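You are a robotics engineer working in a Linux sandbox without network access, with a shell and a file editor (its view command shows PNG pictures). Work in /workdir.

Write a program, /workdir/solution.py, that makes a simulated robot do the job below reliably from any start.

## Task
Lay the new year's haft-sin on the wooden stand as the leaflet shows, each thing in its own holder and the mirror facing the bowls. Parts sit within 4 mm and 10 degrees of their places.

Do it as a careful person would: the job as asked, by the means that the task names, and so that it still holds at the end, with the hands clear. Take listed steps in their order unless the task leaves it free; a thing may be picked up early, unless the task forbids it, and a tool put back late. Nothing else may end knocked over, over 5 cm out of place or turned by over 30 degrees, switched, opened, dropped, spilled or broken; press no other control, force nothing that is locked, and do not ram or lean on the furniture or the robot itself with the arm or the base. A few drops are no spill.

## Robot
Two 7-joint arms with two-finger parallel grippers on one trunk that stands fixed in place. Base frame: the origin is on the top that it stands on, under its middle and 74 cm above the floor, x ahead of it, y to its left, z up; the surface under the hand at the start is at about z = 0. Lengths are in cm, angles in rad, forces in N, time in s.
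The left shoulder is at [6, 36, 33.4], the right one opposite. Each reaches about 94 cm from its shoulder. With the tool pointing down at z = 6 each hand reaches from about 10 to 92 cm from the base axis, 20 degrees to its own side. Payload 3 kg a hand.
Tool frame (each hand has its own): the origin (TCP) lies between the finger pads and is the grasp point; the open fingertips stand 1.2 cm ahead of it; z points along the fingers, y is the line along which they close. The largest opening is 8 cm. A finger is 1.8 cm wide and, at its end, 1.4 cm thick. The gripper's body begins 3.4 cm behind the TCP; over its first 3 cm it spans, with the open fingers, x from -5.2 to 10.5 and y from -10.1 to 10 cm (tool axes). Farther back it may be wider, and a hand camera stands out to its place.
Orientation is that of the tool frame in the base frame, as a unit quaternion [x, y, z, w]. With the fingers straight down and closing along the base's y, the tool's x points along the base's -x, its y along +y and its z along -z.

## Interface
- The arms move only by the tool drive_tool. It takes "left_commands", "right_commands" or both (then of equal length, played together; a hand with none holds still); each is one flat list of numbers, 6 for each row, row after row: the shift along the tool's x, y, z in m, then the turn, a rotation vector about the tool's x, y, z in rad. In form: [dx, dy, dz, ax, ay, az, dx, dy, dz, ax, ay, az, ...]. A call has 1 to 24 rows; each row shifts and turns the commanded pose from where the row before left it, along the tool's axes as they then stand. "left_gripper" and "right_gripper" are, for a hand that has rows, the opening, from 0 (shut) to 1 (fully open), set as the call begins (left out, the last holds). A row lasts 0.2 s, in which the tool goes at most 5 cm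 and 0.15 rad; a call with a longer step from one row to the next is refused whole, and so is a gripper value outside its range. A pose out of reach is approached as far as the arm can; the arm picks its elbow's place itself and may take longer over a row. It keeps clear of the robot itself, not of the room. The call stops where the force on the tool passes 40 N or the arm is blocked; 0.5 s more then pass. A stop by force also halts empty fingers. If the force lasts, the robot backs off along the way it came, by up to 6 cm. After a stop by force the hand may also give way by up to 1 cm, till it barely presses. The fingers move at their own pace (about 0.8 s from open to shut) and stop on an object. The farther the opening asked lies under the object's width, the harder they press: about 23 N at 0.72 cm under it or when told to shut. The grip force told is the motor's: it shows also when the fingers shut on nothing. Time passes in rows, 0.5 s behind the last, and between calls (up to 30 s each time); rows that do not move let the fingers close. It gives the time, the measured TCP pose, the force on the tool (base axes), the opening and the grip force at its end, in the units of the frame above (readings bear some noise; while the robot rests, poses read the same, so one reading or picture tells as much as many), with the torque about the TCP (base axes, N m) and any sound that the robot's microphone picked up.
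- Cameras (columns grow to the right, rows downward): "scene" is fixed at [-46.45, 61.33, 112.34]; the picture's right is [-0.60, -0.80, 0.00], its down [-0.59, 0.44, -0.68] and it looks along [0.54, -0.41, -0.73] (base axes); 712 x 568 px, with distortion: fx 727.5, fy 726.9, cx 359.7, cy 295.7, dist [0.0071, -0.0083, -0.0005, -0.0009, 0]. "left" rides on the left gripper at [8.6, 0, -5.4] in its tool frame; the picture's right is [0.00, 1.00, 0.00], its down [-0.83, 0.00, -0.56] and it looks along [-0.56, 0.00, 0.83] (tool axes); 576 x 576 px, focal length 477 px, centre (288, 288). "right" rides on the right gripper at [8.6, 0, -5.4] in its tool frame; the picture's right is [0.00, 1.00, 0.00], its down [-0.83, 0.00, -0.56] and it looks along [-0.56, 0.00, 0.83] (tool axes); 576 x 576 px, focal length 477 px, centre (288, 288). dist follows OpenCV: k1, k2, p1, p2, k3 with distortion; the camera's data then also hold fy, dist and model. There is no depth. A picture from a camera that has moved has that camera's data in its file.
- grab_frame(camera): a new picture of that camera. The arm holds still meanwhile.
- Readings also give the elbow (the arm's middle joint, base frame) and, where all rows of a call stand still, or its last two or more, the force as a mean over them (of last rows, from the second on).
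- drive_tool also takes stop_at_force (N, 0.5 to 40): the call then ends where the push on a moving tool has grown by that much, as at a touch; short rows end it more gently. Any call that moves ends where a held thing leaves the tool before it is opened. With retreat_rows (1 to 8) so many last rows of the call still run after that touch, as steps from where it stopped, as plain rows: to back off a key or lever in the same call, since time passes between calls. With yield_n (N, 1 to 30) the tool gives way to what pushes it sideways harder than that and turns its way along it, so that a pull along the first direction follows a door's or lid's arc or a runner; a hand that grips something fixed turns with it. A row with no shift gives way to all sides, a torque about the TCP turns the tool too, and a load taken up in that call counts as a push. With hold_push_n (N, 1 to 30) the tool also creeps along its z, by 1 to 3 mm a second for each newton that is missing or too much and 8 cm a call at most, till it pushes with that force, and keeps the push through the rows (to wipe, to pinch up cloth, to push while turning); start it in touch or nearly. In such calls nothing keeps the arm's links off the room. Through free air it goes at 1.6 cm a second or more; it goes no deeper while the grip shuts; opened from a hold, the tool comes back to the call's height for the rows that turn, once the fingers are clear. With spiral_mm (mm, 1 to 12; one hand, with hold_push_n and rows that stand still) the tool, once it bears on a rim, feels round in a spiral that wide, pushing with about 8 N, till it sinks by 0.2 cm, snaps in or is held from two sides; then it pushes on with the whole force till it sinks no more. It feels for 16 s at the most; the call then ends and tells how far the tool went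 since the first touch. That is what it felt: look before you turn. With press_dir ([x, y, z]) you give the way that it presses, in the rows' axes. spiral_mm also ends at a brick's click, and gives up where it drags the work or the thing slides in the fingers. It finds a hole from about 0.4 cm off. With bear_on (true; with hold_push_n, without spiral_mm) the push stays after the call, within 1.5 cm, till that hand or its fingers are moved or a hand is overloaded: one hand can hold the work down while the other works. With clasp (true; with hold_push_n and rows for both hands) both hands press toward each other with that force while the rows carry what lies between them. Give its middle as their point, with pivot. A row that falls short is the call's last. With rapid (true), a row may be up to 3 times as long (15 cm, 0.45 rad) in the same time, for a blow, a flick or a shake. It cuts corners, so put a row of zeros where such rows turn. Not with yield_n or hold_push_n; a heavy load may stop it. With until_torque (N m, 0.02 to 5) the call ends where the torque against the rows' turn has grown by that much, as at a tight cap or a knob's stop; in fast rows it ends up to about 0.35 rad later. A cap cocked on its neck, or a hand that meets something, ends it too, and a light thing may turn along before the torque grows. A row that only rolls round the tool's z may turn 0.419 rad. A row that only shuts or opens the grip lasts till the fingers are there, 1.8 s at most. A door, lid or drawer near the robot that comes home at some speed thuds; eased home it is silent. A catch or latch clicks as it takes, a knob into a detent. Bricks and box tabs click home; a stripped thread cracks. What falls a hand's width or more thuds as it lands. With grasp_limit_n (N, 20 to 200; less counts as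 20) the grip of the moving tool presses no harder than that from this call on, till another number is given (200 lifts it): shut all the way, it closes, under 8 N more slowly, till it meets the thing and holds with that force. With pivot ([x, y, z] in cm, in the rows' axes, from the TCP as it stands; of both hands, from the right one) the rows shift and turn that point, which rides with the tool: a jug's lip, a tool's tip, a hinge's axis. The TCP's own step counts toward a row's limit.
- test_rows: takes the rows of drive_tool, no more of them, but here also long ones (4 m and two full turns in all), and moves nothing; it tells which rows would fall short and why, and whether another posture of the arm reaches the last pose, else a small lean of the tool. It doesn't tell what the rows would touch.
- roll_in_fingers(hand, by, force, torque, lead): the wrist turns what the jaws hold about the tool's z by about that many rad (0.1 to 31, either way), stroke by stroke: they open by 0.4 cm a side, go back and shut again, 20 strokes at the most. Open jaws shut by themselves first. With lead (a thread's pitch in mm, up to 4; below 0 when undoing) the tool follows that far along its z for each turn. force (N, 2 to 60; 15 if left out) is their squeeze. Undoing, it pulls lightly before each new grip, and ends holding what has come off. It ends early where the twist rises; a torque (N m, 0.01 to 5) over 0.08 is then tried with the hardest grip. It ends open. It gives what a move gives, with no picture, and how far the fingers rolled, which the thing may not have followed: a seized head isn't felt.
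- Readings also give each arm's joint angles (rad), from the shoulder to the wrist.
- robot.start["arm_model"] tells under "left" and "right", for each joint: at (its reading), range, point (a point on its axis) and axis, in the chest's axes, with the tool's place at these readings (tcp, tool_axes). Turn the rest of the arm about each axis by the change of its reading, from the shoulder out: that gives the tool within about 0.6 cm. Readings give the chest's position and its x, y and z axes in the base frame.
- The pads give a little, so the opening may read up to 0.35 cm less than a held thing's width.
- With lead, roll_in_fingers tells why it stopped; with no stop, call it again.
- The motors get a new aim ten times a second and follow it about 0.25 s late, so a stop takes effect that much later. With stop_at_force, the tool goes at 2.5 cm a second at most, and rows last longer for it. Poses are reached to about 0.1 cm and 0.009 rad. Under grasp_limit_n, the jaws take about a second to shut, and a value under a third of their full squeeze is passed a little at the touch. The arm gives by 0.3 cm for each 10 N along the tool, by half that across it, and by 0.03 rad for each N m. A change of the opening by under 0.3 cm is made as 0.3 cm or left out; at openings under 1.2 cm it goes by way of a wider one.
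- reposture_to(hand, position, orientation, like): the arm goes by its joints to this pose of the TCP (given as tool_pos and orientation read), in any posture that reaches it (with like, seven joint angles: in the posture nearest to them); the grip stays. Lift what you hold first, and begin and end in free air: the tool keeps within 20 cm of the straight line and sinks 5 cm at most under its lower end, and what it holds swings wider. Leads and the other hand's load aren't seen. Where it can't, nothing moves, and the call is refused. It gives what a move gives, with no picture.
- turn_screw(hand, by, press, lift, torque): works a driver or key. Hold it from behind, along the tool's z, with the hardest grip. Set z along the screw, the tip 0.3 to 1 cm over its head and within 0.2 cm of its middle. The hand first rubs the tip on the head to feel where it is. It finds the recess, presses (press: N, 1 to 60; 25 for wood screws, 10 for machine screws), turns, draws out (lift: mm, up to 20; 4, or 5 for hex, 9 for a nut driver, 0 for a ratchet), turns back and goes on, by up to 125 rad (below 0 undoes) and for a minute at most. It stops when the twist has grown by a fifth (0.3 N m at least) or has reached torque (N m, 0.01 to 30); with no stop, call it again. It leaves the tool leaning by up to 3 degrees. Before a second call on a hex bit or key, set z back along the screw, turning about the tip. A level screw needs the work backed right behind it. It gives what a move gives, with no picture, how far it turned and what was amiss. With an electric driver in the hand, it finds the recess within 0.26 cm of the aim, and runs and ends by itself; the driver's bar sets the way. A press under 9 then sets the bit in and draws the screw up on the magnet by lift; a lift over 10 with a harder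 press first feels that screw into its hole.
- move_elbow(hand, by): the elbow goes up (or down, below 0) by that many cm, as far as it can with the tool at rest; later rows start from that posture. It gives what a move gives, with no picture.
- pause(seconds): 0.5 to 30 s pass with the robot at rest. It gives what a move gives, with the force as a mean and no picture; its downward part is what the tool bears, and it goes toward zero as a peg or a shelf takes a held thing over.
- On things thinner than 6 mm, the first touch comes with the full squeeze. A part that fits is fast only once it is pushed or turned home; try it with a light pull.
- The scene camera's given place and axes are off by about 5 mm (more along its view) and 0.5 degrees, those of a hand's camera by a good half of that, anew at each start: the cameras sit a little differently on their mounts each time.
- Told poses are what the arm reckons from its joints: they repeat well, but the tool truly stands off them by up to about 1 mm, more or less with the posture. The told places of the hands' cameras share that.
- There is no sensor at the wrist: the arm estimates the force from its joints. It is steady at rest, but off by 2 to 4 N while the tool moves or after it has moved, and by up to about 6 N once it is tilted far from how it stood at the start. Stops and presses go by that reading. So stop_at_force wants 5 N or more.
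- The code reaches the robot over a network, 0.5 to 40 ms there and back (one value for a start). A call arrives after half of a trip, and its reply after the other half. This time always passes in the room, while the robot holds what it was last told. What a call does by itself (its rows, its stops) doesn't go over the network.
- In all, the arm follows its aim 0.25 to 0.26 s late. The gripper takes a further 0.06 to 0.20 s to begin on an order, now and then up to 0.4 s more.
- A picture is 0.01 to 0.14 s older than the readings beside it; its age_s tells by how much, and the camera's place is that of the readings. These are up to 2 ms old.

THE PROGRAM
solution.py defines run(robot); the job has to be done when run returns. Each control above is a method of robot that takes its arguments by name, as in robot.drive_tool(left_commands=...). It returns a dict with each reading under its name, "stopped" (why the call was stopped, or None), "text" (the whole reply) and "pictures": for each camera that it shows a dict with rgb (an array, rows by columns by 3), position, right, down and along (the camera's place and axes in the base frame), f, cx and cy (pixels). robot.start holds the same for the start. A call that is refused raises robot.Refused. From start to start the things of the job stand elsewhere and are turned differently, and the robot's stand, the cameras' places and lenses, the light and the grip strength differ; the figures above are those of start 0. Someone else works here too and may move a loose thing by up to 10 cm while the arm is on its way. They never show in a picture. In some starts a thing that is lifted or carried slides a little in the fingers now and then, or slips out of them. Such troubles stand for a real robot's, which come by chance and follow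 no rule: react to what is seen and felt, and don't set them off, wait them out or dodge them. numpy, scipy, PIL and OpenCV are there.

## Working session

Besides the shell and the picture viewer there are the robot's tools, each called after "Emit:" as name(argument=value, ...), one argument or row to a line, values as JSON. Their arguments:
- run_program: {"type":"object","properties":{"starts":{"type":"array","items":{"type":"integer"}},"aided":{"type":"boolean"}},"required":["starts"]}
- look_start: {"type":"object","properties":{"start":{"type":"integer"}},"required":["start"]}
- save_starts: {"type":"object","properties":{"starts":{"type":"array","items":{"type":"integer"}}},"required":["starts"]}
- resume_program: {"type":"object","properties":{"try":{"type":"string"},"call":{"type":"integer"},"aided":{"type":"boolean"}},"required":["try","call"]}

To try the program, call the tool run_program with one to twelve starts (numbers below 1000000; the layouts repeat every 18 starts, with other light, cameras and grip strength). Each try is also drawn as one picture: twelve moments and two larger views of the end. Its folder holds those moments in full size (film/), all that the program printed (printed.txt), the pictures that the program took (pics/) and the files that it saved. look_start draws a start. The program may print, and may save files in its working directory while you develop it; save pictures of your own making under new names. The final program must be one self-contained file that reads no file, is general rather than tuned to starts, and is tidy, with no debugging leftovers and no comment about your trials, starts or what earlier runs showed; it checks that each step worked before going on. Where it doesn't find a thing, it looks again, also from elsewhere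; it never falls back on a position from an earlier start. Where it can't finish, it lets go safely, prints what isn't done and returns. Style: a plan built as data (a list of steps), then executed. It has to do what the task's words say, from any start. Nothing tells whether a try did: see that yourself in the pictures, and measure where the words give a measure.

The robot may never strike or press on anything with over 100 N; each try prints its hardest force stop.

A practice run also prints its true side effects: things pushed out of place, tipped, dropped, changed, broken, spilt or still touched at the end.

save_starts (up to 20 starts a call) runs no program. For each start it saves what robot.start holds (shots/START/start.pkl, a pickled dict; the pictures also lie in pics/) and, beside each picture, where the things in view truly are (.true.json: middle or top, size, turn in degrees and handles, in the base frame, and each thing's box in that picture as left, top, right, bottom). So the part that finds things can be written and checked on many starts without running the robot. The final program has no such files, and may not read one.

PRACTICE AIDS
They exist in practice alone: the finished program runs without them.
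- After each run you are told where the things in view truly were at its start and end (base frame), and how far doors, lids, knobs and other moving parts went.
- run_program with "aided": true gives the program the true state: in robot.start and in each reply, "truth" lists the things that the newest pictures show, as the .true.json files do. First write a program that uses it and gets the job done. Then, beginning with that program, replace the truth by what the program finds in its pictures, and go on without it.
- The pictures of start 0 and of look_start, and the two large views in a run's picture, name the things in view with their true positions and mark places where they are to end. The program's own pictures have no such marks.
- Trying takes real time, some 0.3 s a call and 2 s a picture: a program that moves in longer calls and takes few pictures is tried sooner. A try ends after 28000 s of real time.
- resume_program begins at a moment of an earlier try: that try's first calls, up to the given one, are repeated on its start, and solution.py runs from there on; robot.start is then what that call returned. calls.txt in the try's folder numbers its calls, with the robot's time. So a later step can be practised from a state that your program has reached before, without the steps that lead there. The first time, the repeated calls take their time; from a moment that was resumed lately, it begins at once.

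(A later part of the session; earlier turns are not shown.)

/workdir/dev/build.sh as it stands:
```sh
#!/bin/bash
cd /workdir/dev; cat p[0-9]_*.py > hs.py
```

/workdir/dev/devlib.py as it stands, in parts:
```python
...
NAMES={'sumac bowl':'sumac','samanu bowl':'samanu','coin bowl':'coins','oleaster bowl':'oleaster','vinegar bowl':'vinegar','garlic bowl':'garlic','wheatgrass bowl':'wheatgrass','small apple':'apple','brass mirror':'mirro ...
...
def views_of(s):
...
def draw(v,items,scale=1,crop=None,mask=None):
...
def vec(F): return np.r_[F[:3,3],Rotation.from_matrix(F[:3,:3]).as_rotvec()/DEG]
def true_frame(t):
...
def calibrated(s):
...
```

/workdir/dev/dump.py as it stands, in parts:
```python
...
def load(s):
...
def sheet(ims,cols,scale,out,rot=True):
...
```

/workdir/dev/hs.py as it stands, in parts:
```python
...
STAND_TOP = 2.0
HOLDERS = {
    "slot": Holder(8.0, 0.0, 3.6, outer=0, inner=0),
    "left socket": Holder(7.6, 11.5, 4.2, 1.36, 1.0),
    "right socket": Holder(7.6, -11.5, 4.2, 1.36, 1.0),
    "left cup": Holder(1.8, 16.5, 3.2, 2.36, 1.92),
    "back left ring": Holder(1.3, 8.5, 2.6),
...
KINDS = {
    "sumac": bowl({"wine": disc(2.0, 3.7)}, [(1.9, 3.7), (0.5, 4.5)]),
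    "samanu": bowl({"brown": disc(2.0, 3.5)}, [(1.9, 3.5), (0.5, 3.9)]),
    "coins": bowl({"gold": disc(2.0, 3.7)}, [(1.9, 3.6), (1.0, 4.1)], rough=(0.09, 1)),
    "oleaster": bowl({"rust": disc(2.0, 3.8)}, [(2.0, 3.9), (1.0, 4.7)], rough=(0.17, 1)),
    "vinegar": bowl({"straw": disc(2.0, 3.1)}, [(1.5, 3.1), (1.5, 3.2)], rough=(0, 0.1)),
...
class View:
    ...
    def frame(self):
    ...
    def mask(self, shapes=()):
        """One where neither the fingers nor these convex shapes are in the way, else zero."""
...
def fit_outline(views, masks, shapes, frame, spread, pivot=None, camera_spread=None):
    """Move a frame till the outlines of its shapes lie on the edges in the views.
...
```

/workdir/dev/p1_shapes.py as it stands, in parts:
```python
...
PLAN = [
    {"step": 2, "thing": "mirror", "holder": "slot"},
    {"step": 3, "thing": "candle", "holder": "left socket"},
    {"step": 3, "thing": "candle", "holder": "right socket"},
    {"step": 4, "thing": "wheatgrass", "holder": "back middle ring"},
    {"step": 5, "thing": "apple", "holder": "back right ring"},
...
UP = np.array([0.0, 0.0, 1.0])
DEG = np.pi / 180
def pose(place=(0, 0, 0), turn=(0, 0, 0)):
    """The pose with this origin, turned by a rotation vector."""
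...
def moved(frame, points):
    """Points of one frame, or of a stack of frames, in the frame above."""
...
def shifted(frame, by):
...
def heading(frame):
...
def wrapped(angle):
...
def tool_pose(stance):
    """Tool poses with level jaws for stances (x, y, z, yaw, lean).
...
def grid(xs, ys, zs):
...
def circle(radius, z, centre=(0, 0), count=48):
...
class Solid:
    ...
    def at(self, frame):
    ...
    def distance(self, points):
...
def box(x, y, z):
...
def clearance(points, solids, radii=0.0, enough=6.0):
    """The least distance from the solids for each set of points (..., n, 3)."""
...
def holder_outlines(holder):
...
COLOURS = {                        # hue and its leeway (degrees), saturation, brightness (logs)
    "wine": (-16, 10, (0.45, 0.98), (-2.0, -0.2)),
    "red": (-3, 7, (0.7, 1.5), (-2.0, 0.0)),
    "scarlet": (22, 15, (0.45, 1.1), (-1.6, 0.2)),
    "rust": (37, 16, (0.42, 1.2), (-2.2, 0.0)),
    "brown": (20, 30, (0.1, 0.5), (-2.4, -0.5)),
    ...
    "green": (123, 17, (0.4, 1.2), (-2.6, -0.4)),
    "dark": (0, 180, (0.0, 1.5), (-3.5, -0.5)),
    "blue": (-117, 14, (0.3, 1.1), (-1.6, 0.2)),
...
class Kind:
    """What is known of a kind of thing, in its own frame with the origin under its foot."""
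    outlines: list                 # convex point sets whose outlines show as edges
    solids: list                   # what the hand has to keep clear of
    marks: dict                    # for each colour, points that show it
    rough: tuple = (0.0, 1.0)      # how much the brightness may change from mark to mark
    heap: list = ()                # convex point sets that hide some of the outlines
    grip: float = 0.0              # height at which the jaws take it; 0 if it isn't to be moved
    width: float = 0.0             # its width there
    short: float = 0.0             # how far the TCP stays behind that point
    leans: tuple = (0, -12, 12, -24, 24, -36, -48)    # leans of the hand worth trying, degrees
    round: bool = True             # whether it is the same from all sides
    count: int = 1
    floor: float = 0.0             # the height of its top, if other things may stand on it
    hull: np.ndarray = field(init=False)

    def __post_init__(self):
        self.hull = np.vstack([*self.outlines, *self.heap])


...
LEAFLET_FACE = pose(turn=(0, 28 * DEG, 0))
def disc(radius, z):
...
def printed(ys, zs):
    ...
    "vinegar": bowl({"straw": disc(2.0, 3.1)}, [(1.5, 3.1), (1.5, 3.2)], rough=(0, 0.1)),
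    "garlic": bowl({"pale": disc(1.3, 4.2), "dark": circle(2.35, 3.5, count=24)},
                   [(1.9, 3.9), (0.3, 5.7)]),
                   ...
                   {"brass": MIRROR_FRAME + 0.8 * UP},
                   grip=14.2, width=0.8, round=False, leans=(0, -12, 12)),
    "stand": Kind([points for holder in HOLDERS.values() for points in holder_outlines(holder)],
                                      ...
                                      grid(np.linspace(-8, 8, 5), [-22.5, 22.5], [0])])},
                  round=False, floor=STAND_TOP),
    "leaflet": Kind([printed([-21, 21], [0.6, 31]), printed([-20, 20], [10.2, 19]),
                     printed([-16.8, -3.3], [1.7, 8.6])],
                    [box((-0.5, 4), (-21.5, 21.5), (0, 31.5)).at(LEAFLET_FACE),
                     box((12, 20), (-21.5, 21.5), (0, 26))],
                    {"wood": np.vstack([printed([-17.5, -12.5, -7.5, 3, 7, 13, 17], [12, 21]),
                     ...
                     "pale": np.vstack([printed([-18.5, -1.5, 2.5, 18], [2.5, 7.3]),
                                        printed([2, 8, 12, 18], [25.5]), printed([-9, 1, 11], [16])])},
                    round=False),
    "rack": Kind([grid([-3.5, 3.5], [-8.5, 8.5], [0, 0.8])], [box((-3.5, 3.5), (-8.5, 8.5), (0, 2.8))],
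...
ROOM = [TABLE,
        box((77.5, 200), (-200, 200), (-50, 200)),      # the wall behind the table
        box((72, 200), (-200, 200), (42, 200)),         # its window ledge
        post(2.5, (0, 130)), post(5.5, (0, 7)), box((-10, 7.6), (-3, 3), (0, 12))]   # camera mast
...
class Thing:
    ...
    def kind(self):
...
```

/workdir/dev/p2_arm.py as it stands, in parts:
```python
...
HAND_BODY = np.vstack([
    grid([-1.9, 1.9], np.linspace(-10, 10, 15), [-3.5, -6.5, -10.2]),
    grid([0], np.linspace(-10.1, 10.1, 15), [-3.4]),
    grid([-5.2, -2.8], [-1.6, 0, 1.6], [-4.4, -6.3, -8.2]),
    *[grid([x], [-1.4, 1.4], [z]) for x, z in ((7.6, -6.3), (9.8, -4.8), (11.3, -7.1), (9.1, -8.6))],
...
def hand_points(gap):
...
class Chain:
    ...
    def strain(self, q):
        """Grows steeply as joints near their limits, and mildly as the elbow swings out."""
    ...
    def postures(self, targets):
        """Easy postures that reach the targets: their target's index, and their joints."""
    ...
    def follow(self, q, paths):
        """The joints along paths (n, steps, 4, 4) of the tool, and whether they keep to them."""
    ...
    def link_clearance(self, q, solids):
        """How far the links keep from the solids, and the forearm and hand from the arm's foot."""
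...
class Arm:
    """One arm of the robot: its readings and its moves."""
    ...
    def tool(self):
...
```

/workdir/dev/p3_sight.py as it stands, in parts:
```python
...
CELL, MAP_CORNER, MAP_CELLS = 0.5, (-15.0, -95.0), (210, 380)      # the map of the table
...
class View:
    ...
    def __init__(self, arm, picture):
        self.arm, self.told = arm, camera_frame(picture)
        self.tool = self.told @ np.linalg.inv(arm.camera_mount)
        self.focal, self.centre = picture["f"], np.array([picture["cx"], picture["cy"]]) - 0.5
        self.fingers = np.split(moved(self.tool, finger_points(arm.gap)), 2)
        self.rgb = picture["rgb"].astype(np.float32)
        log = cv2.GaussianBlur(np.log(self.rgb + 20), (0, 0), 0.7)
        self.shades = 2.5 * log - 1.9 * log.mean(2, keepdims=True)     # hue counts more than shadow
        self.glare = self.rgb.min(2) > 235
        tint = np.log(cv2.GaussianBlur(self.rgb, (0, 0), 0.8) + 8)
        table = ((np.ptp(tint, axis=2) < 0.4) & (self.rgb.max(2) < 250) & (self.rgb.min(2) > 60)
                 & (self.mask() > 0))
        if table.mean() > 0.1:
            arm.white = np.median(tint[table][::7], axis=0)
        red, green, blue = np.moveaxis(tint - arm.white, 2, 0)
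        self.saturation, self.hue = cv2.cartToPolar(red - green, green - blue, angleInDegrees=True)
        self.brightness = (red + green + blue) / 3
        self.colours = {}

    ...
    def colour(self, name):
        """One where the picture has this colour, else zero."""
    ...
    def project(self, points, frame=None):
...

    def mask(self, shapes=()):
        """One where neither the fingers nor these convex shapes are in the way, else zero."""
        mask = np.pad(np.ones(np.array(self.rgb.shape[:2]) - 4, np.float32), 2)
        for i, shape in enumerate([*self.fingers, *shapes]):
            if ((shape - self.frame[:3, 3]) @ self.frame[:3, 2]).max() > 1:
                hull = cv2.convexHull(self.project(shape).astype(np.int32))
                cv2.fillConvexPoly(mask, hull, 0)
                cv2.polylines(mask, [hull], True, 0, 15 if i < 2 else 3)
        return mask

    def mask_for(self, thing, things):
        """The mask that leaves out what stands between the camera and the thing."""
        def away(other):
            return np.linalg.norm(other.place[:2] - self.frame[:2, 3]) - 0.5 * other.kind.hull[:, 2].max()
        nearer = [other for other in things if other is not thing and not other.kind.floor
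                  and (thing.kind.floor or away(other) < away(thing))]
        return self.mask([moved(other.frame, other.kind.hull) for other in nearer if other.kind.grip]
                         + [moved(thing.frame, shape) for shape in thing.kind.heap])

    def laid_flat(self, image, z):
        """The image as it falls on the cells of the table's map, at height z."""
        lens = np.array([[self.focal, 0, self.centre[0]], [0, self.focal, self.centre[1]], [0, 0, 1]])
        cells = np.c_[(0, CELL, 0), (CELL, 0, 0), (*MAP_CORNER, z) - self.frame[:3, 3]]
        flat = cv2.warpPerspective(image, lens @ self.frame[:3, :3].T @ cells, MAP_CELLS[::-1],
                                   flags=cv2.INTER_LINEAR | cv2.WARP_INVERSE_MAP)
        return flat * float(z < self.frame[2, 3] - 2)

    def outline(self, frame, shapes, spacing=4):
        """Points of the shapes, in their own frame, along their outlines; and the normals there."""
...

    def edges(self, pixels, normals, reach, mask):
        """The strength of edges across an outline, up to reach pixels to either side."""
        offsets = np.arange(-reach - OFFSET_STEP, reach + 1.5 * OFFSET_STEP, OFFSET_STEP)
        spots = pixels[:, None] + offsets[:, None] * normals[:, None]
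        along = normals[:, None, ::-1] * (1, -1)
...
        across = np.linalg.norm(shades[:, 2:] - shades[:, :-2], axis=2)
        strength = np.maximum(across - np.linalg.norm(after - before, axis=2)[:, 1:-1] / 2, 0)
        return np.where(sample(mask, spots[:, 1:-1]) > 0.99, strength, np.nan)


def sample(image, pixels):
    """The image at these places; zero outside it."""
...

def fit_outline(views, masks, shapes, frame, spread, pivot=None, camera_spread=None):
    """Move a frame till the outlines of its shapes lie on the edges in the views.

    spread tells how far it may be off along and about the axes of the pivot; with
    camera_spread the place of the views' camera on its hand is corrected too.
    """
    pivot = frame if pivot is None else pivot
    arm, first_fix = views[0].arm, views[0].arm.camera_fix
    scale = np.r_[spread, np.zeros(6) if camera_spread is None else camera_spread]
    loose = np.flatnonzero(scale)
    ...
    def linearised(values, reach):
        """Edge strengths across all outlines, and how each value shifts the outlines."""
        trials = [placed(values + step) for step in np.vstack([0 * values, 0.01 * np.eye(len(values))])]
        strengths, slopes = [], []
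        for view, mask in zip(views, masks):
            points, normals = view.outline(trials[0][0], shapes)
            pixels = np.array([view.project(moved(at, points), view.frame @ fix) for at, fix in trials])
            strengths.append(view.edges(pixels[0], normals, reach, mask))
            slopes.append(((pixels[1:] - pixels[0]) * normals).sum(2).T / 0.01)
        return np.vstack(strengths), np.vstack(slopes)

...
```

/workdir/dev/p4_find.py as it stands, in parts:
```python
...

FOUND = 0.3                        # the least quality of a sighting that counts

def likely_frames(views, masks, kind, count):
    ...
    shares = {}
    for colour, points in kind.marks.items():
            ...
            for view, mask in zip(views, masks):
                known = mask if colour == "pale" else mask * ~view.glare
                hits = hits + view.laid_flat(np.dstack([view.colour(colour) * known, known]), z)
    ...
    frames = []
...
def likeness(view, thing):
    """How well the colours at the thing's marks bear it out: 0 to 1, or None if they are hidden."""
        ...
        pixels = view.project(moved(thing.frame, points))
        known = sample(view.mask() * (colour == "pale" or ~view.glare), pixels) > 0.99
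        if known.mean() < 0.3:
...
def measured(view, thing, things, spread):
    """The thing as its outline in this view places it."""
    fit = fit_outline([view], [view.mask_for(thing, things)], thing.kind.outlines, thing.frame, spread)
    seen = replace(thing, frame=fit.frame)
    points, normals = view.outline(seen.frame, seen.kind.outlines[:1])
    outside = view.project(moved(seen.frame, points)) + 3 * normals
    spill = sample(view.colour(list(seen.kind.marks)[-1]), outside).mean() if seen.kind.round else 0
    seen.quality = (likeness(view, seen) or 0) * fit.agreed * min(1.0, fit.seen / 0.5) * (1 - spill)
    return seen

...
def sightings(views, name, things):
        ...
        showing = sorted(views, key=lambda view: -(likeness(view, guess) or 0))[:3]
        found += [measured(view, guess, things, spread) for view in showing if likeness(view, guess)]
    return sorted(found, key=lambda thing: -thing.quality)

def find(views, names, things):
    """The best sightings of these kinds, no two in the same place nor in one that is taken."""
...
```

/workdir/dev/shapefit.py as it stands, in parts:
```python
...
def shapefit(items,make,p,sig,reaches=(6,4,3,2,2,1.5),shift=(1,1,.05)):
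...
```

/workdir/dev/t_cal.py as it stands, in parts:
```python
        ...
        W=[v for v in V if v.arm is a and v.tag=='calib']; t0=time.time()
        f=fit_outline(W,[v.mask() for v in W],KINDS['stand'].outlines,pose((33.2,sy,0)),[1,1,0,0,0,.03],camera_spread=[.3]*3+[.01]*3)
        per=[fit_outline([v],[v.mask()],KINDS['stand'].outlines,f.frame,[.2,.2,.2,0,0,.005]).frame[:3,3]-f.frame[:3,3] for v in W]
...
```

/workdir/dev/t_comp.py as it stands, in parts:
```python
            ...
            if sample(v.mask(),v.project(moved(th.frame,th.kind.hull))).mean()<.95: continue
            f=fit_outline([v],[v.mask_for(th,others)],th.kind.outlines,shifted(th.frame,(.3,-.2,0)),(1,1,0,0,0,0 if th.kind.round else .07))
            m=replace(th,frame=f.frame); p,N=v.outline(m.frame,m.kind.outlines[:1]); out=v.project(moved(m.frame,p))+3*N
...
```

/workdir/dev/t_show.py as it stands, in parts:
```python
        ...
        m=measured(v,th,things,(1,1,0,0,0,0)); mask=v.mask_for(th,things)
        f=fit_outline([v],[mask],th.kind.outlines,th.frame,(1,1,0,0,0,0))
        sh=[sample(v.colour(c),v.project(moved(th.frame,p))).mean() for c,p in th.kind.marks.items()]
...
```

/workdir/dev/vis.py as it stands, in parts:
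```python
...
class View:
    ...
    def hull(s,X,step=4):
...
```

```bash
cd /workdir/dev; cat > t_cal2.py <<'EOF'
from devlib import *
LAY=pickle.load(open('lay.pkl','rb'))
def walls():
    out=[]
    for h in HOLDERS.values():
        o=holder_outlines(h); b=o[0].copy(); b[:,2]=STAND_TOP; out.append(np.vstack([o[0],b]))
    return out
base=KINDS['stand'].outlines
DATA=[views_of(s)+(s,) for s in (18,20,21,22,23,24,25,27)]
for label,shapes,c,l in [('plain',base,1,1),('mild',base,1.5,.9),('plain+walls',base+walls(),1,1),('mild+walls',base+walls(),1.5,.9),('strong+walls',base+walls(),2.5,.6)]:
    R=[]
    for arms,V,T,s in DATA:
        sy=[t for t in LAY[s%18] if t['name']=='wooden stand'][0]['centre'][1]
        for side,a in arms.items():
            a.camera_fix=np.eye(4); W=[v for v in V if v.arm is a and v.tag=='calib']
            for v in W:
                lg=cv2.GaussianBlur(np.log(v.rgb+20),(0,0),.7); v.shades=c*lg+(l-c)*lg.mean(2,keepdims=True)
            f=fit_outline(W,[v.mask() for v in W],shapes,pose((33.2,sy,0)),[1,1,0,0,0,.03],camera_spread=[.3,.3,.5]+[.01]*3)
            per=np.array([fit_outline([v],[v.mask()],shapes,f.frame,[.2,.2,.2,0,0,.005]).frame[:3,3]-f.frame[:3,3] for v in W])
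            R.append(np.r_[f.agreed,vec(f.frame)[[0,1,5]]-(33.2,sy,0),vec(a.camera_fix),np.sqrt((per**2).mean(0))])
    R=np.array(R); print(label,'\n mean',R.mean(0),'\n std ',R.std(0))
EOF
python3 t_cal2.py
```

```text
plain 
 mean [ 0.89  0.01 -0.01 -0.04  0.    0.01 -0.21 -0.12 -0.03  0.03  0.01  0.01  0.03] 
 std  [0.05 0.05 0.04 0.21 0.13 0.21 0.36 0.16 0.14 0.16 0.01 0.01 0.02]
mild 
 mean [ 0.87  0.01 -0.01 -0.05 -0.01 -0.12 -0.24 -0.3  -0.02  0.04  0.02  0.01  0.06] 
 std  [0.07 0.05 0.04 0.25 0.19 0.27 0.36 0.28 0.17 0.22 0.01 0.01 0.05]
plain+walls 
 mean [ 0.85  0.01 -0.01 -0.03  0.01 -0.1  -0.22 -0.28 -0.04  0.01  0.02  0.01  0.05] 
 std  [0.07 0.05 0.04 0.26 0.2  0.26 0.36 0.3  0.18 0.22 0.01 0.01 0.05]
mild+walls 
 mean [ 0.85  0.01 -0.01 -0.04  0.01 -0.17 -0.23 -0.38 -0.04  0.03  0.02  0.01  0.07] 
 std  [0.08 0.05 0.04 0.32 0.22 0.29 0.35 0.34 0.21 0.32 0.01 0.01 0.06]
strong+walls 
 mean [ 0.56  0.03 -0.01 -0.22  0.   -0.34 -0.78 -0.79 -0.02  0.21  0.09  0.05  0.34] 
 std  [0.06 0.05 0.05 0.28 0.21 0.47 0.22 0.73 0.18 0.35 0.03 0.02 0.09]
```

```bash
cd /workdir/dev; python3 - <<'EOF'
s=open('p3_sight.py').read()
s=s.replace('''        log = cv2.GaussianBlur(np.log(self.rgb + 20), (0, 0), 0.7)
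        self.shades = 2.5 * log - 1.9 * log.mean(2, keepdims=True)     # hue counts more than shadow
''','''        self.log = cv2.GaussianBlur(np.log(self.rgb + 20), (0, 0), 0.7)
''')
s=s.replace("def edges(self, pixels, normals, reach, mask):","def edges(self, pixels, normals, reach, mask, vivid):")
s=s.replace('''        before, after = sample(self.shades, spots - along), sample(self.shades, spots + along)
        shades = (before + after + sample(self.shades, spots)) / 3
''','''        shades = sample(self.log, np.array([spots - along, spots, spots + along]))
        shades = vivid * shades + (vivid ** -0.5 - vivid) * shades.mean(-1, keepdims=True)
        before, after, shades = shades[0], shades[2], shades.mean(0)
''')
s=s.replace("def fit_outline(views, masks, shapes,","def fit_outline(views, masks, kind,").replace("till the outlines of its shapes lie","till the outlines of this kind of thing lie").replace("view.outline(trials[0][0], shapes)","view.outline(trials[0][0], kind.outlines)").replace("normals, reach, mask))","normals, reach, mask, kind.vivid))")
open('p3_sight.py','w').write(s)
s=open('p1_shapes.py').read()
s=s.replace('''    heap: list = () ''','''    vivid: float = 2.2             # how much more a change of hue counts as an edge than a shadow
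    heap: list = () ''')
s=s.replace("round=False, floor=STAND_TOP)","vivid=1.0, round=False, floor=STAND_TOP)").replace('''printed([-9, 1, 11], [16])])},
                    round=False)''','''printed([-9, 1, 11], [16])])},
                    vivid=1.0, round=False)''')
s=s.replace('''    "dark": (0, 180, (0.0, 1.5), (-3.5, -0.5)),''','''    "dark": (0, 180, (0.0, 1.5), (-3.5, -0.55)),
    "ivory": (0, 180, (0.0, 0.14), (-0.45, 1.0)),''').replace('{"pale": disc(1.3, 4.2)','{"ivory": disc(1.5, 4.2)')
open('p1_shapes.py','w').write(s)
s=open('p4_find.py').read()
s=s.replace("thing.kind.outlines, thing.frame, spread","thing.kind, thing.frame, spread")
s=s.replace('''    points, normals = view.outline(seen.frame, seen.kind.outlines[:1])
    outside = view.project(moved(seen.frame, points)) + 3 * normals
    spill = sample(view.colour(list(seen.kind.marks)[-1]), outside).mean() if seen.kind.round else 0
    seen.quality = (likeness(view, seen) or 0) * fit.agreed * min(1.0, fit.seen / 0.5) * (1 - spill)
''','''    seen.quality = (likeness(view, seen) or 0) * min(1.0, fit.agreed / 0.7) * min(1.0, fit.seen / 0.35)
    if seen.kind.round:
        points, normals = view.outline(seen.frame, [seen.kind.hull])
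        outside = view.project(moved(seen.frame, points)) + 3 * normals
        spill = sample(view.colour(list(seen.kind.marks)[-1]), outside).mean()
        seen.quality *= np.clip(1.1 - 2 * spill, 0, 1)
''')
s=s.replace('known = mask if colour == "pale" else mask * ~view.glare','known = mask * view.telling(colour)').replace('view.mask() * (colour == "pale" or ~view.glare)','view.mask() * view.telling(colour)')
open('p4_find.py','w').write(s)
s=open('p1_shapes.py').read()
s=s.replace('{"ivory": disc(1.5, 4.2), "dark": circle(2.35, 3.5, count=24)}','{"ivory": disc(1.5, 4.2), "dark": circle(2.35, 3.5, count=24)}')
open('p1_shapes.py','w').write(s)
s=open('p3_sight.py').read()
s=s.replace('''    def mask(self, shapes=()):''','''    def telling(self, colour):
        """Where the picture can tell this colour: glare looks pale, whatever lies under it."""
        return ~self.glare | (COLOURS[colour][3][1] >= 1)

    def mask(self, shapes=()):''')
open('p3_sight.py','w').write(s)
EOF
sed -i "s/KINDS\['stand'\].outlines/KINDS['stand']/g; s/camera_spread=\[.3\]\*3+/camera_spread=[.3,.3,.5]+/" t_cal.py; sed -i 's/th.kind.outlines,th.frame/th.kind,th.frame/; s/th.kind.outlines,shifted/th.kind,shifted/' t_show.py t_comp.py
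./build.sh; python3 t_cal.py >/dev/null; python3 t_find.py 18 19 20 21 22 23 24 25 26 27 28 29
```

```text
18 4.4s garlic: q0.40 e0.18 dy0 false0.12
19 4.4s garlic: q0.51 e0.21 dy0 false0.09 | candle: q1.00 e0.37 dy0 false0.00 | mirror: q1.00 e0.45 dy-179 false0.18 | rack: q1.00 e0.46 dy0 false0.09
20 4.2s **MISSING garlic | yellow egg: q0.65 e0.07 dy0 false0.45 | apple: q1.00 e0.07 dy0 false0.76 | mirror: q1.00 e0.19 dy-2 false0.25
21 4.3s oleaster: q0.82 e0.44 dy0 false0.32 | wheatgrass: q0.43 e0.31 dy0 false0.00
22 4.5s coins: q0.40 e0.36 dy0 false0.24 | oleaster: q0.98 e0.41 dy0 false0.17 | vinegar: q1.00 e0.45 dy0 false0.00 | yellow egg: q0.94 e0.08 dy0 false0.86 | mirror: q1.00 e0.46 dy178 false0.35 | leaflet: q0.97 e99.00 dy0 false0.00 | egg rest: q1.00 e0.40 dy179 false0.47
23 4.5s leaflet: q0.99 e99.00 dy0 false0.00
24 4.6s garlic: q0.46 e0.30 dy0 false0.10
25 5.0s **MISSING samanu | yellow egg: q0.84 e0.05 dy0 false0.86
26 4.3s sumac: q0.49 e0.29 dy0 false0.00
27 4.4s wheatgrass: q0.52 e0.24 dy0 false0.00 | mirror: q0.66 e0.40 dy-176 false0.24 | leaflet: q0.97 e99.00 dy0 false0.00
28 4.8s samanu: q1.00 e0.51 dy0 false0.14 | coins: q0.87 e0.41 dy0 false0.20 | garlic: q0.72 e0.37 dy0 false0.10 | wheatgrass: q0.67 e0.40 dy0 false0.13 | apple: q1.00 e0.37 dy0 false0.27
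29 4.7s garlic: q0.52 e0.11 dy0 false0.12 | candle: q0.82 e0.39 dy0 false0.07
```

```bash
cd /workdir/dev; sed -i 's/    if seen.kind.round:\n        points/XX/' p4_find.py; python3 - <<'EOF'
s=open('p4_find.py').read()
s=s.replace('''    if seen.kind.round:
        points, normals''','''    if seen.kind.round and len(seen.kind.marks) == 1:
        points, normals''').replace("view.colour(list(seen.kind.marks)[-1])","view.colour(*seen.kind.marks)")
open('p4_find.py','w').write(s)
EOF
./build.sh
cat > t_false.py <<'EOF'
from devlib import *
ROUND=[n for n,k in KINDS.items() if k.round]; ims=[]
orig=hs.measured
def spy(v,*a):
    r=orig(v,*a); ALL.append((v,r)); return r
hs.measured=spy
for s in range(18,30):
    arms,V,T=calibrated(s); things=[]; ALL=[]
    for group in (['stand'],['leaflet'],['rack'],['egg rest'],['mirror'],ROUND):
        things+=find(V,group,things)
    print(s,len(things),'min q %.2f'%min(t.quality for t in things),end=' | ')
    seen=set()
    for v,t in sorted(ALL,key=lambda x:-x[1].quality):
        tr=[true_frame(x) for x in T if NAMES[x['name']]==t.name]
        if tr and t.kind.grip and t.quality>.35 and min(np.linalg.norm(t.place-f[:3,3]) for f in tr)>2 and t.name not in seen:
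            seen.add(t.name); im=np.ascontiguousarray(draw(v,[(t.frame,t.kind.outlines)],2,200)[::-1,::-1]); cv2.putText(im,f'{s} {t.name} {t.quality:.2f}',(2,14),0,.5,(0,255,255),1); ims.append(im)
sheet(ims,8,1,'b.png',rot=False)
EOF
python3 t_false.py
```

```text
18 17 min q 0.72 | 19 17 min q 0.76 | 20 16 min q 0.65 | 21 17 min q 0.43 | 22 17 min q 0.40 | 23 17 min q 0.87 | 24 17 min q 0.73 | 25 17 min q 0.89 | 26 17 min q 0.49 | 27 17 min q 0.52 | 28 17 min q 0.61 | 29 17 min q 0.82 | 
```

View /workdir/dev/b.png

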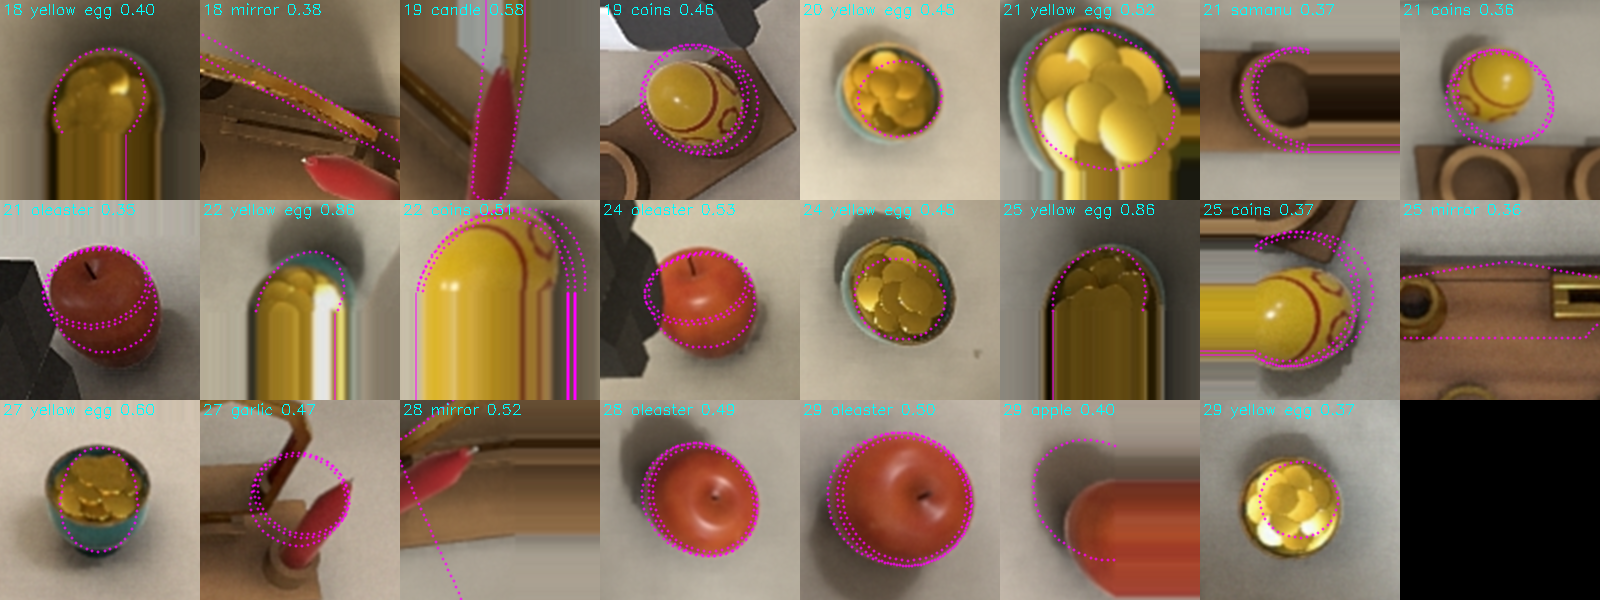

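```bash
cd /workdir/dev
python3 - <<'EOF'
s=open('p4_find.py').read()
s=s.replace('''        found += [measured(view, guess, things, spread) for view in showing if likeness(view, guess)]
''','''        for view in showing:
            if likeness(view, guess):
                found.append(measured(view, guess, things, spread))
                found[-1].quality *= view.shows(found[-1]) ** 2 if kind.grip else 1
''').replace("FOUND = 0.3 ","FOUND = 0.4 ")
open('p4_find.py','w').write(s)
s=open('p3_sight.py').read()
s=s.replace('''    def laid_flat(''','''    def shows(self, thing, things=()):
        """The share of the thing that is in the picture and not behind something."""
        mask = self.mask_for(thing, things, heap=False)
        return sample(mask, self.project(moved(thing.frame, thing.kind.hull))).mean()

    def laid_flat(''').replace("def mask_for(self, thing, things):","def mask_for(self, thing, things, heap=True):").replace("for shape in thing.kind.heap])","for shape in thing.kind.heap if heap])")
open('p3_sight.py','w').write(s)
s=open('p1_shapes.py').read()
s=s.replace('''                    [box((-0.5, 4), (-21.5, 21.5), (0, 31.5)).at(LEAFLET_FACE),
                     box((12, 20), (-21.5, 21.5), (0, 26))],''','''                    [box((0.53 * z - 2.3, 20), (-21.5, 21.5), (0, z)) for z in range(3, 28, 3)],''')
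s=s.replace("leans: tuple = (0, -12, 12, -24, 24, -36, -48)    # leans of the hand worth trying, degrees","leans: tuple = (0, -12, -24, -36, -48)     # leans of the hand worth trying, in degrees")
s=s.replace("leans=(0, -12, 12))","leans=(0, -12))")
open('p1_shapes.py','w').write(s)
s=open('p2_arm.py').read()
s=s.replace('''    grid([-1.9, 1.9], np.linspace(-10, 10, 15), [-3.5, -6.5, -10.2]),
    grid([0], np.linspace(-10.1, 10.1, 15), [-3.4]),
''','''    grid([-1.9, 1.9], np.linspace(-10, 10, 15), [-3.5, -5.7, -8, -10.2]),
    grid([0], np.linspace(-10.1, 10.1, 15), [-3.4]), grid([0], [-10.1, 10.1], [-5.7, -8, -10.2]),
''')
open('p2_arm.py','w').write(s)
EOF
cat > p5_route.py <<'EOF'
# ------------------------------------------------------------------------------ planning a transfer

TRAVEL_HEIGHT = 30.0               # of the empty hand, over everything on the table
ENTRY = 6.0                        # the last stretch to a grasp goes along the fingers
PLAY = 1.5                         # how much wider than the thing the jaws open
HAND_ROOM, LINK_ROOM, CARRY_ROOM = 0.35, 1.0, 1.8      # the least clearances
CARRY_STEPS = 10


@dataclass
class Route:
    """How one arm takes a thing from where it stands to its goal."""
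    arm: Arm
    joints: np.ndarray             # the posture over the thing
    carry: np.ndarray              # stances from over the thing to over the goal
    path: np.ndarray               # all the tool's poses, from over the thing to clear of the goal
    cost: float


def grasp_stances(frame, kind, yaws, lean):
    stances = np.array([(*(frame[:3, 3] + kind.grip * frame[:3, 2]), yaw, lean) for yaw in yaws])
    stances[:, :3] -= kind.short * tool_pose(stances)[:, :3, 2]
    return stances


def backed(tool, by):
    return shifted(tool, -by * tool[..., :3, 2])


def at_height(tool, z):
    return shifted(tool, np.multiply.outer(z - tool[..., 2, 3], UP))


def way_out(tool):
    """Poses (..., n, 4, 4) that take an open hand from a grasp to the travel height."""
    entry = backed(tool, ENTRY)
    heights = np.linspace(entry[..., 2, 3], TRAVEL_HEIGHT, 4)
    return np.stack([backed(tool, ENTRY / 2), *[at_height(entry, z) for z in heights]], -3)


def skyline(solids):
    """For each cell of the table's map, the height that keeps clear of the solids."""
    rows, columns = (corner + CELL * np.arange(count) for corner, count in zip(MAP_CORNER, MAP_CELLS))
    heights = np.full(MAP_CELLS, CARRY_ROOM)
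    for solid in solids:
        centre, size = solid.frame[:3, 3], np.linalg.norm(solid.half[:2]) + solid.grown + CARRY_ROOM
        near = np.ix_(np.abs(rows - centre[0]) < size, np.abs(columns - centre[1]) < size)
        top = centre[2] + solid.half[-1] + solid.grown
        if 0 < top and 2 * centre[2] - top < TRAVEL_HEIGHT:
            over = solid.distance(grid(rows[near[0]], columns[near[1]], centre[2:])) < CARRY_ROOM
            heights[near] = np.maximum(heights[near], (top + CARRY_ROOM) * over.reshape(heights[near].shape))
    return heights


def carries(arm, starts, ends, load, heights):
    """The lowest level ways between stances, round the arm's foot or nearer to it."""
    foot = complex(*arm.chain.shoulder[:2])
    first, last = (stances[:, 0] + 1j * stances[:, 1] - foot for stances in (starts, ends))
    part = np.linspace(0, 1, 3 * CARRY_STEPS + 1)[:, None]
    straight = first + part * (last - first)
    arc = (abs(first) + part * (abs(last) - abs(first))) * np.exp(
        1j * (np.angle(first) + part * (np.angle(last) - np.angle(first))))
    ways = []
    for bulge in (arc, straight, straight * (1 - part * (1 - part))):
        way = np.swapaxes(starts + part[..., None] * (ends - starts), 0, 1)
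        way[..., 0], way[..., 1], way[..., 2] = (bulge.T + foot).real, (bulge.T + foot).imag, 0
        points = moved(tool_pose(way), load)
        cells = np.clip(np.rint((points[..., :2] - MAP_CORNER) / CELL).astype(int), 0, np.array(MAP_CELLS) - 1)
        needed = (heights[cells[..., 0], cells[..., 1]] - points[..., 2]).max((1, 2))
        way[..., 2] = np.maximum(needed, np.maximum(starts[:, 2], ends[:, 2]) + 3)[:, None]
        ways.append(way[:, ::3])
    ways = np.array(ways)
    return ways[np.argmin(ways[:, :, 0, 2] + np.arange(3)[:, None], 0), np.arange(len(starts))]


def squeeze(room, least, ample):
    """What it costs to have only this much room: nothing if it is ample, endless under the least."""
    return np.where(room < least, np.inf, 3 * np.clip((ample - room) / (ample - least), 0, 1) ** 2)


def footholds(arm, stances, kind, solids):
    """The postures in which the hand fits at the stances: their stance's index, joints and cost."""
    tools = tool_pose(stances)
    room = np.min([clearance(moved(backed(tools, by), hand_points(kind.width + PLAY)), solids)
                   for by in np.linspace(0, ENTRY, 4)], 0)
    usable = np.flatnonzero(room > HAND_ROOM)
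    if not len(usable):
        return usable, np.zeros((0, 7)), np.zeros(0)
    index, q = arm.chain.postures(tools[usable])
    if not len(index):
        return index, q, np.zeros(0)
    cost = (squeeze(room[usable[index]], HAND_ROOM, 1.6) + 2 * arm.chain.strain(q)
            + squeeze(arm.chain.link_clearance(q, solids), LINK_ROOM, 5))
    return usable[index], q, cost


def routes_with(arm, lean, thing, goal, solids, heights):
    """The routes that one arm has at one lean of its hand."""
    kind, chain = thing.kind, arm.chain
    yaws = np.arange(-180, 180, 15) * DEG if kind.round else np.array([-90, 90]) * DEG
    picks = grasp_stances(thing.frame, kind, yaws + heading(thing.frame), lean)
    places = grasp_stances(goal, kind, yaws + heading(goal), lean)
    pick, pick_q, pick_cost = footholds(arm, picks, kind, solids)
    place, place_q, place_cost = footholds(arm, places, kind, solids)
    costs = pick_cost[:, None] + place_cost + 0.3 * np.abs(pick_q[:, None] - place_q).sum(2)
    costs[(pick[:, None] != place) & (not kind.round)] = np.inf
    order = np.argsort(costs, None)[:np.isfinite(costs).sum()]
    load = np.vstack([hand_points(kind.width)[::2], moved(
        np.linalg.inv(tool_pose(picks[0])) @ thing.frame, np.vstack([kind.hull[::7], (0, 0, 0)]))])
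    for batch in range(0, min(len(order), 240), 40):
        i, j = np.tile(np.unravel_index(order[batch:batch + 40], costs.shape), 2)
        starts, ends = picks[pick[i]], places[place[j]]
        turn = wrapped(ends[:, 3] - starts[:, 3])
        ends[:, 3] = starts[:, 3] + turn - 2 * np.pi * np.sign(turn) * (np.arange(len(i)) >= len(i) / 2)
        carry = carries(arm, starts, ends, load, heights)
        grasp, release = tool_pose(starts)[:, None], tool_pose(ends)[:, None]
        rising, rises = chain.follow(pick_q[i], way_out(grasp[:, 0]))
        onward = np.concatenate([tool_pose(carry), release, way_out(release[:, 0])], 1)
        carrying, arrives = chain.follow(pick_q[i], onward)
        q = np.concatenate([rising, carrying], 1)
        good = np.flatnonzero(rises & arrives & (carry[:, 0, 2] < TRAVEL_HEIGHT + 5))
        if len(good):
            cost = (costs[i, j][good] + 2 * chain.strain(q[good]).max(1) + 0.15 * carry[good, 0, 2]
                    + squeeze(chain.link_clearance(q[good], solids).min(1), LINK_ROOM, 5)
                    + (abs(lean) - abs(kind.leans[0]) * DEG) * 5)
            path = np.concatenate([way_out(grasp[:, 0])[:, -4::-1], grasp, onward[:, :-3], onward[:, -1:]], 1)
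            found = [Route(arm, rising[k, -1], carry[k], path[k], c) for k, c in zip(good, cost) if c < np.inf]
            if found:
                return found
    return []


def plan_routes(arms, thing, goal, things):
    """The ways to bring the thing to the goal, the best first."""
    standing = ROOM + [solid for other in things if other is not thing for solid in other.solids()]
    heights = skyline(standing + [solid for arm in arms for solid in arm.chain.foot])
    routes = []
    for lean in thing.kind.leans:
        if routes and min(route.cost for route in routes) < 4 + (thing.kind.leans[0] - lean) * DEG * 5:
            break
        for arm, idle in zip(arms, arms[::-1]):
            solids = standing + idle.chain.solids(idle.parked)
            routes += routes_with(arm, lean * DEG, thing, goal, solids, heights)
    return sorted(routes, key=lambda route: route.cost)


EOF
./build.sh
cat > t_plan.py <<'EOF'
from devlib import *
LAY=pickle.load(open('lay.pkl','rb'))
class R: pass
def setup(s):
    r=R(); r.start=pickle.load(open(f'/workdir/shots/{s}/start.pkl','rb')); rd=dict(r.start)
    arms=[Arm(r,rd,x) for x in('left','right')]; things=[Thing(NAMES[t['name']],true_frame(t)) for t in LAY[s]]
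    if not any(t.name=='stand' for t in things): things.append(Thing('stand',pose((33.2,0,0))))
    if not any(t.name=='leaflet' for t in things): things.append(Thing('leaflet',pose((55.5,[t for t in things if t.name=='stand'][0].place[1]-32,0))))
    return arms,things
if __name__=='__main__':
  for s in map(int,sys.argv[1:]):
    arms,things=setup(s); stand=[t for t in things if t.name=='stand'][0]; out=[]; t0=time.time()
    for step in PLAN:
        c=[t for t in things if t.name==step['thing'] and not t.holder]
        if not c: continue
        h=HOLDERS[step['holder']]; goal=stand.frame@pose((h.x,h.y,STAND_TOP)); th=min(c,key=lambda t:np.linalg.norm(t.place-goal[:3,3]))
        rs=plan_routes(arms,th,goal,things)
        if rs: r=rs[0]; out.append(f'{th.name[:3]} {r.arm.side[0]}{r.carry[0,4]/DEG:.0f} h{r.carry[0,2]:.0f} c{r.cost:.0f}')
        else: out.append(f'**{th.name} {th.place[:2]}')
        th.frame=goal; th.holder=step['holder']
    print(s,'%.0fs'%(time.time()-t0),' | '.join(out),flush=True)
EOF
export OMP_NUM_THREADS=1; (python3 t_plan.py 0 1 2 3 4 5 6 7 8 > o1.txt 2>&1 & python3 t_plan.py 9 10 11 12 13 14 15 16 17 > o2.txt 2>&1; wait); cat o1.txt o2.txt
```

```text
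0 30s mir l0 h20 c4 | can r-24 h14 c6 | can l-24 h21 c7 | **wheatgrass [56.  17.1] | **apple [17.6 51.6] | gar r-24 h16 c12 | yel l0 h8 c9 | blu r-12 h17 c13 | sam l-48 h12 c19 | **sumac [ 16.3 -22.8] | vin r-24 h8 c9 | ole l-12 h14 c11 | **coins [ 23.1 -37.1]
1 29s mir r0 h26 c5 | can r-24 h14 c6 | can l-24 h22 c8 | **wheatgrass [15.4  2.8] | app l-36 h16 c16 | gar l-36 h11 c14 | yel r0 h11 c18 | blu r0 h22 c11 | sam r0 h8 c7 | sum l-12 h14 c10 | **vinegar [ 45.7 -57.4] | ole l-12 h18 c9 | **coins [ 15.  -50.7]
2 29s mir l0 h20 c4 | can l-24 h14 c6 | can l-24 h20 c7 | **wheatgrass [52.4  9.4] | app l-36 h16 c17 | **garlic [  6.5 -22.9] | yel l0 h8 c9 | blu r-12 h17 c13 | sam r-12 h17 c8 | **sumac [ 10.4 -13.2] | vin l-12 h8 c6 | ole r-36 h11 c13 | coi r-12 h13 c10
3 29s mir l0 h20 c4 | can l-24 h14 c6 | can l-24 h21 c7 | **wheatgrass [67.7 48. ] | **apple [14.7 47.6] | gar r-24 h16 c12 | yel r0 h8 c10 | blu r-12 h16 c13 | sam r-12 h20 c11 | **sumac [ 19.3 -23.6] | vin r-12 h8 c6 | **oleaster [43.3 71.7] | coi r-12 h10 c13
4 30s mir l0 h20 c4 | can r-24 h14 c6 | can l-24 h21 c7 | **wheatgrass [58.2 27.9] | app l-24 h18 c14 | gar r-24 h16 c13 | yel l0 h8 c9 | **blue egg [54.1  2.1] | sam r-12 h8 c8 | sum r-12 h11 c9 | vin l-12 h9 c7 | ole r0 h9 c8 | coi l-12 h12 c13
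5 25s mir l0 h20 c4 | can r-24 h14 c6 | can l-24 h19 c7 | **wheatgrass [25.6 38.7] | app l-24 h16 c13 | gar l-24 h14 c12 | yel l0 h18 c12 | blu r0 h19 c10 | sam r-12 h12 c7 | sum l0 h11 c12 | vin l-24 h8 c10 | ole r-36 h10 c13 | coi l-24 h12 c16
6 26s mir l0 h20 c5 | can r-24 h14 c6 | can l-24 h21 c7 | **wheatgrass [32.  59.5] | app l-24 h18 c13 | gar r-24 h14 c13 | yel l-24 h8 c13 | **blue egg [11.   1.1] | **samanu [13.6 57.4] | sum r-24 h11 c16 | vin l-12 h8 c6 | ole r0 h12 c10 | coi l-12 h13 c11
7 26s mir l0 h20 c4 | can r-24 h14 c6 | can l-24 h21 c7 | **wheatgrass [26.8 38.9] | **apple [18.3 45.8] | gar r-24 h16 c13 | yel l0 h8 c11 | blu l-12 h12 c16 | sam r-12 h9 c9 | sum r-12 h11 c11 | vin l-12 h8 c7 | ole l-12 h15 c10 | coi l-12 h12 c14
8 27s mir l0 h20 c4 | can r-24 h14 c6 | can r-36 h21 c8 | **wheatgrass [65.5 -6.4] | app l-24 h16 c14 | gar r-48 h15 c16 | yel r-24 h8 c16 | blu r-24 h18 c15 | sam r-12 h9 c9 | sum r-48 h12 c16 | **vinegar [ 50.1 -37.2] | **oleaster [15.1 11.9] | **coins [ 30.7 -69.8]
9 26s mir l0 h26 c5 | can l-24 h14 c6 | can l-24 h17 c6 | **wheatgrass [22.  59.3] | app l-24 h16 c14 | **garlic [50.8  1.2] | yel l-24 h8 c16 | blu r-12 h18 c11 | sam r-12 h9 c7 | sum r-12 h11 c9 | vin r-12 h8 c7 | ole r0 h9 c8 | coi l-12 h12 c10
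10 30s mir l0 h26 c4 | can r-24 h14 c6 | can l-24 h20 c7 | **wheatgrass [22.  21.1] | app l-24 h16 c13 | gar r-24 h18 c13 | yel l-12 h13 c12 | blu l0 h21 c12 | sam r-24 h8 c10 | sum l-24 h11 c14 | vin l-12 h8 c7 | ole l-36 h12 c13 | **coins [ 40.7 -59.5]
11 28s mir l0 h26 c5 | can r-24 h14 c6 | can r-36 h19 c8 | **wheatgrass [28.5  7.6] | app l-24 h16 c13 | gar r-36 h16 c14 | yel l-12 h18 c15 | blu r0 h18 c12 | sam l-24 h10 c9 | sum l-12 h11 c7 | **vinegar [ 36.7 -65.5] | ole l-12 h9 c9 | coi l-24 h13 c19
12 28s mir l0 h20 c4 | can r-24 h14 c6 | can l-24 h19 c7 | **wheatgrass [10.1 -1.2] | app l-24 h16 c14 | gar r-36 h15 c14 | yel l0 h8 c10 | blu l0 h9 c10 | sam r-12 h8 c6 | sum r-24 h11 c10 | ole r-24 h10 c10 | coi r-12 h12 c11
13 25s mir l-12 h24 c6 | can l-24 h14 c6 | can l-24 h21 c7 | **wheatgrass [53.9 24.9] | app l-36 h16 c16 | gar r-36 h15 c14 | yel r0 h11 c12 | blu r0 h13 c12 | sam r-12 h8 c6 | sum r-12 h11 c7 | vin l-12 h8 c6 | ole r0 h11 c9
14 31s mir l0 h20 c4 | can r-24 h14 c6 | can l-24 h19 c7 | app l-12 h18 c9 | gar l-24 h8 c9 | yel l0 h8 c11 | blu r0 h20 c12 | sam l-24 h11 c10 | sum r-12 h9 c6 | vin l-12 h8 c6 | ole r-12 h13 c9 | coi l-24 h9 c14
15 26s mir r0 h20 c4 | can r-24 h14 c6 | can l-24 h22 c8 | **wheatgrass [48.7 38.5] | app l-24 h16 c12 | gar r-36 h16 c13 | yel l0 h16 c12 | blu r-12 h17 c15 | sam r-12 h8 c7 | sum l-24 h11 c15 | **vinegar [ 39.1 -57.7] | ole l-36 h12 c15 | **coins [ 17.1 -45.8]
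16 28s mir l0 h20 c4 | can r-24 h14 c6 | can l-24 h21 c7 | **wheatgrass [64.3 21.1] | app l-24 h18 c12 | gar r-24 h18 c12 | yel r0 h8 c12 | blu r0 h18 c12 | sam r0 h9 c8 | sum l-24 h11 c16 | vin l-12 h8 c6 | ole r-36 h11 c14 | coi l-12 h9 c9
17 20s mir l0 h26 c4 | can r-24 h14 c6 | can l-24 h21 c7 | **wheatgrass [11.2  7. ] | app l-24 h16 c13 | yel r-12 h11 c12 | blu r0 h18 c12 | sam r0 h8 c4 | sum r-48 h12 c16 | ole l-36 h11 c12 | **coins [ 26.3 -53.6]
```

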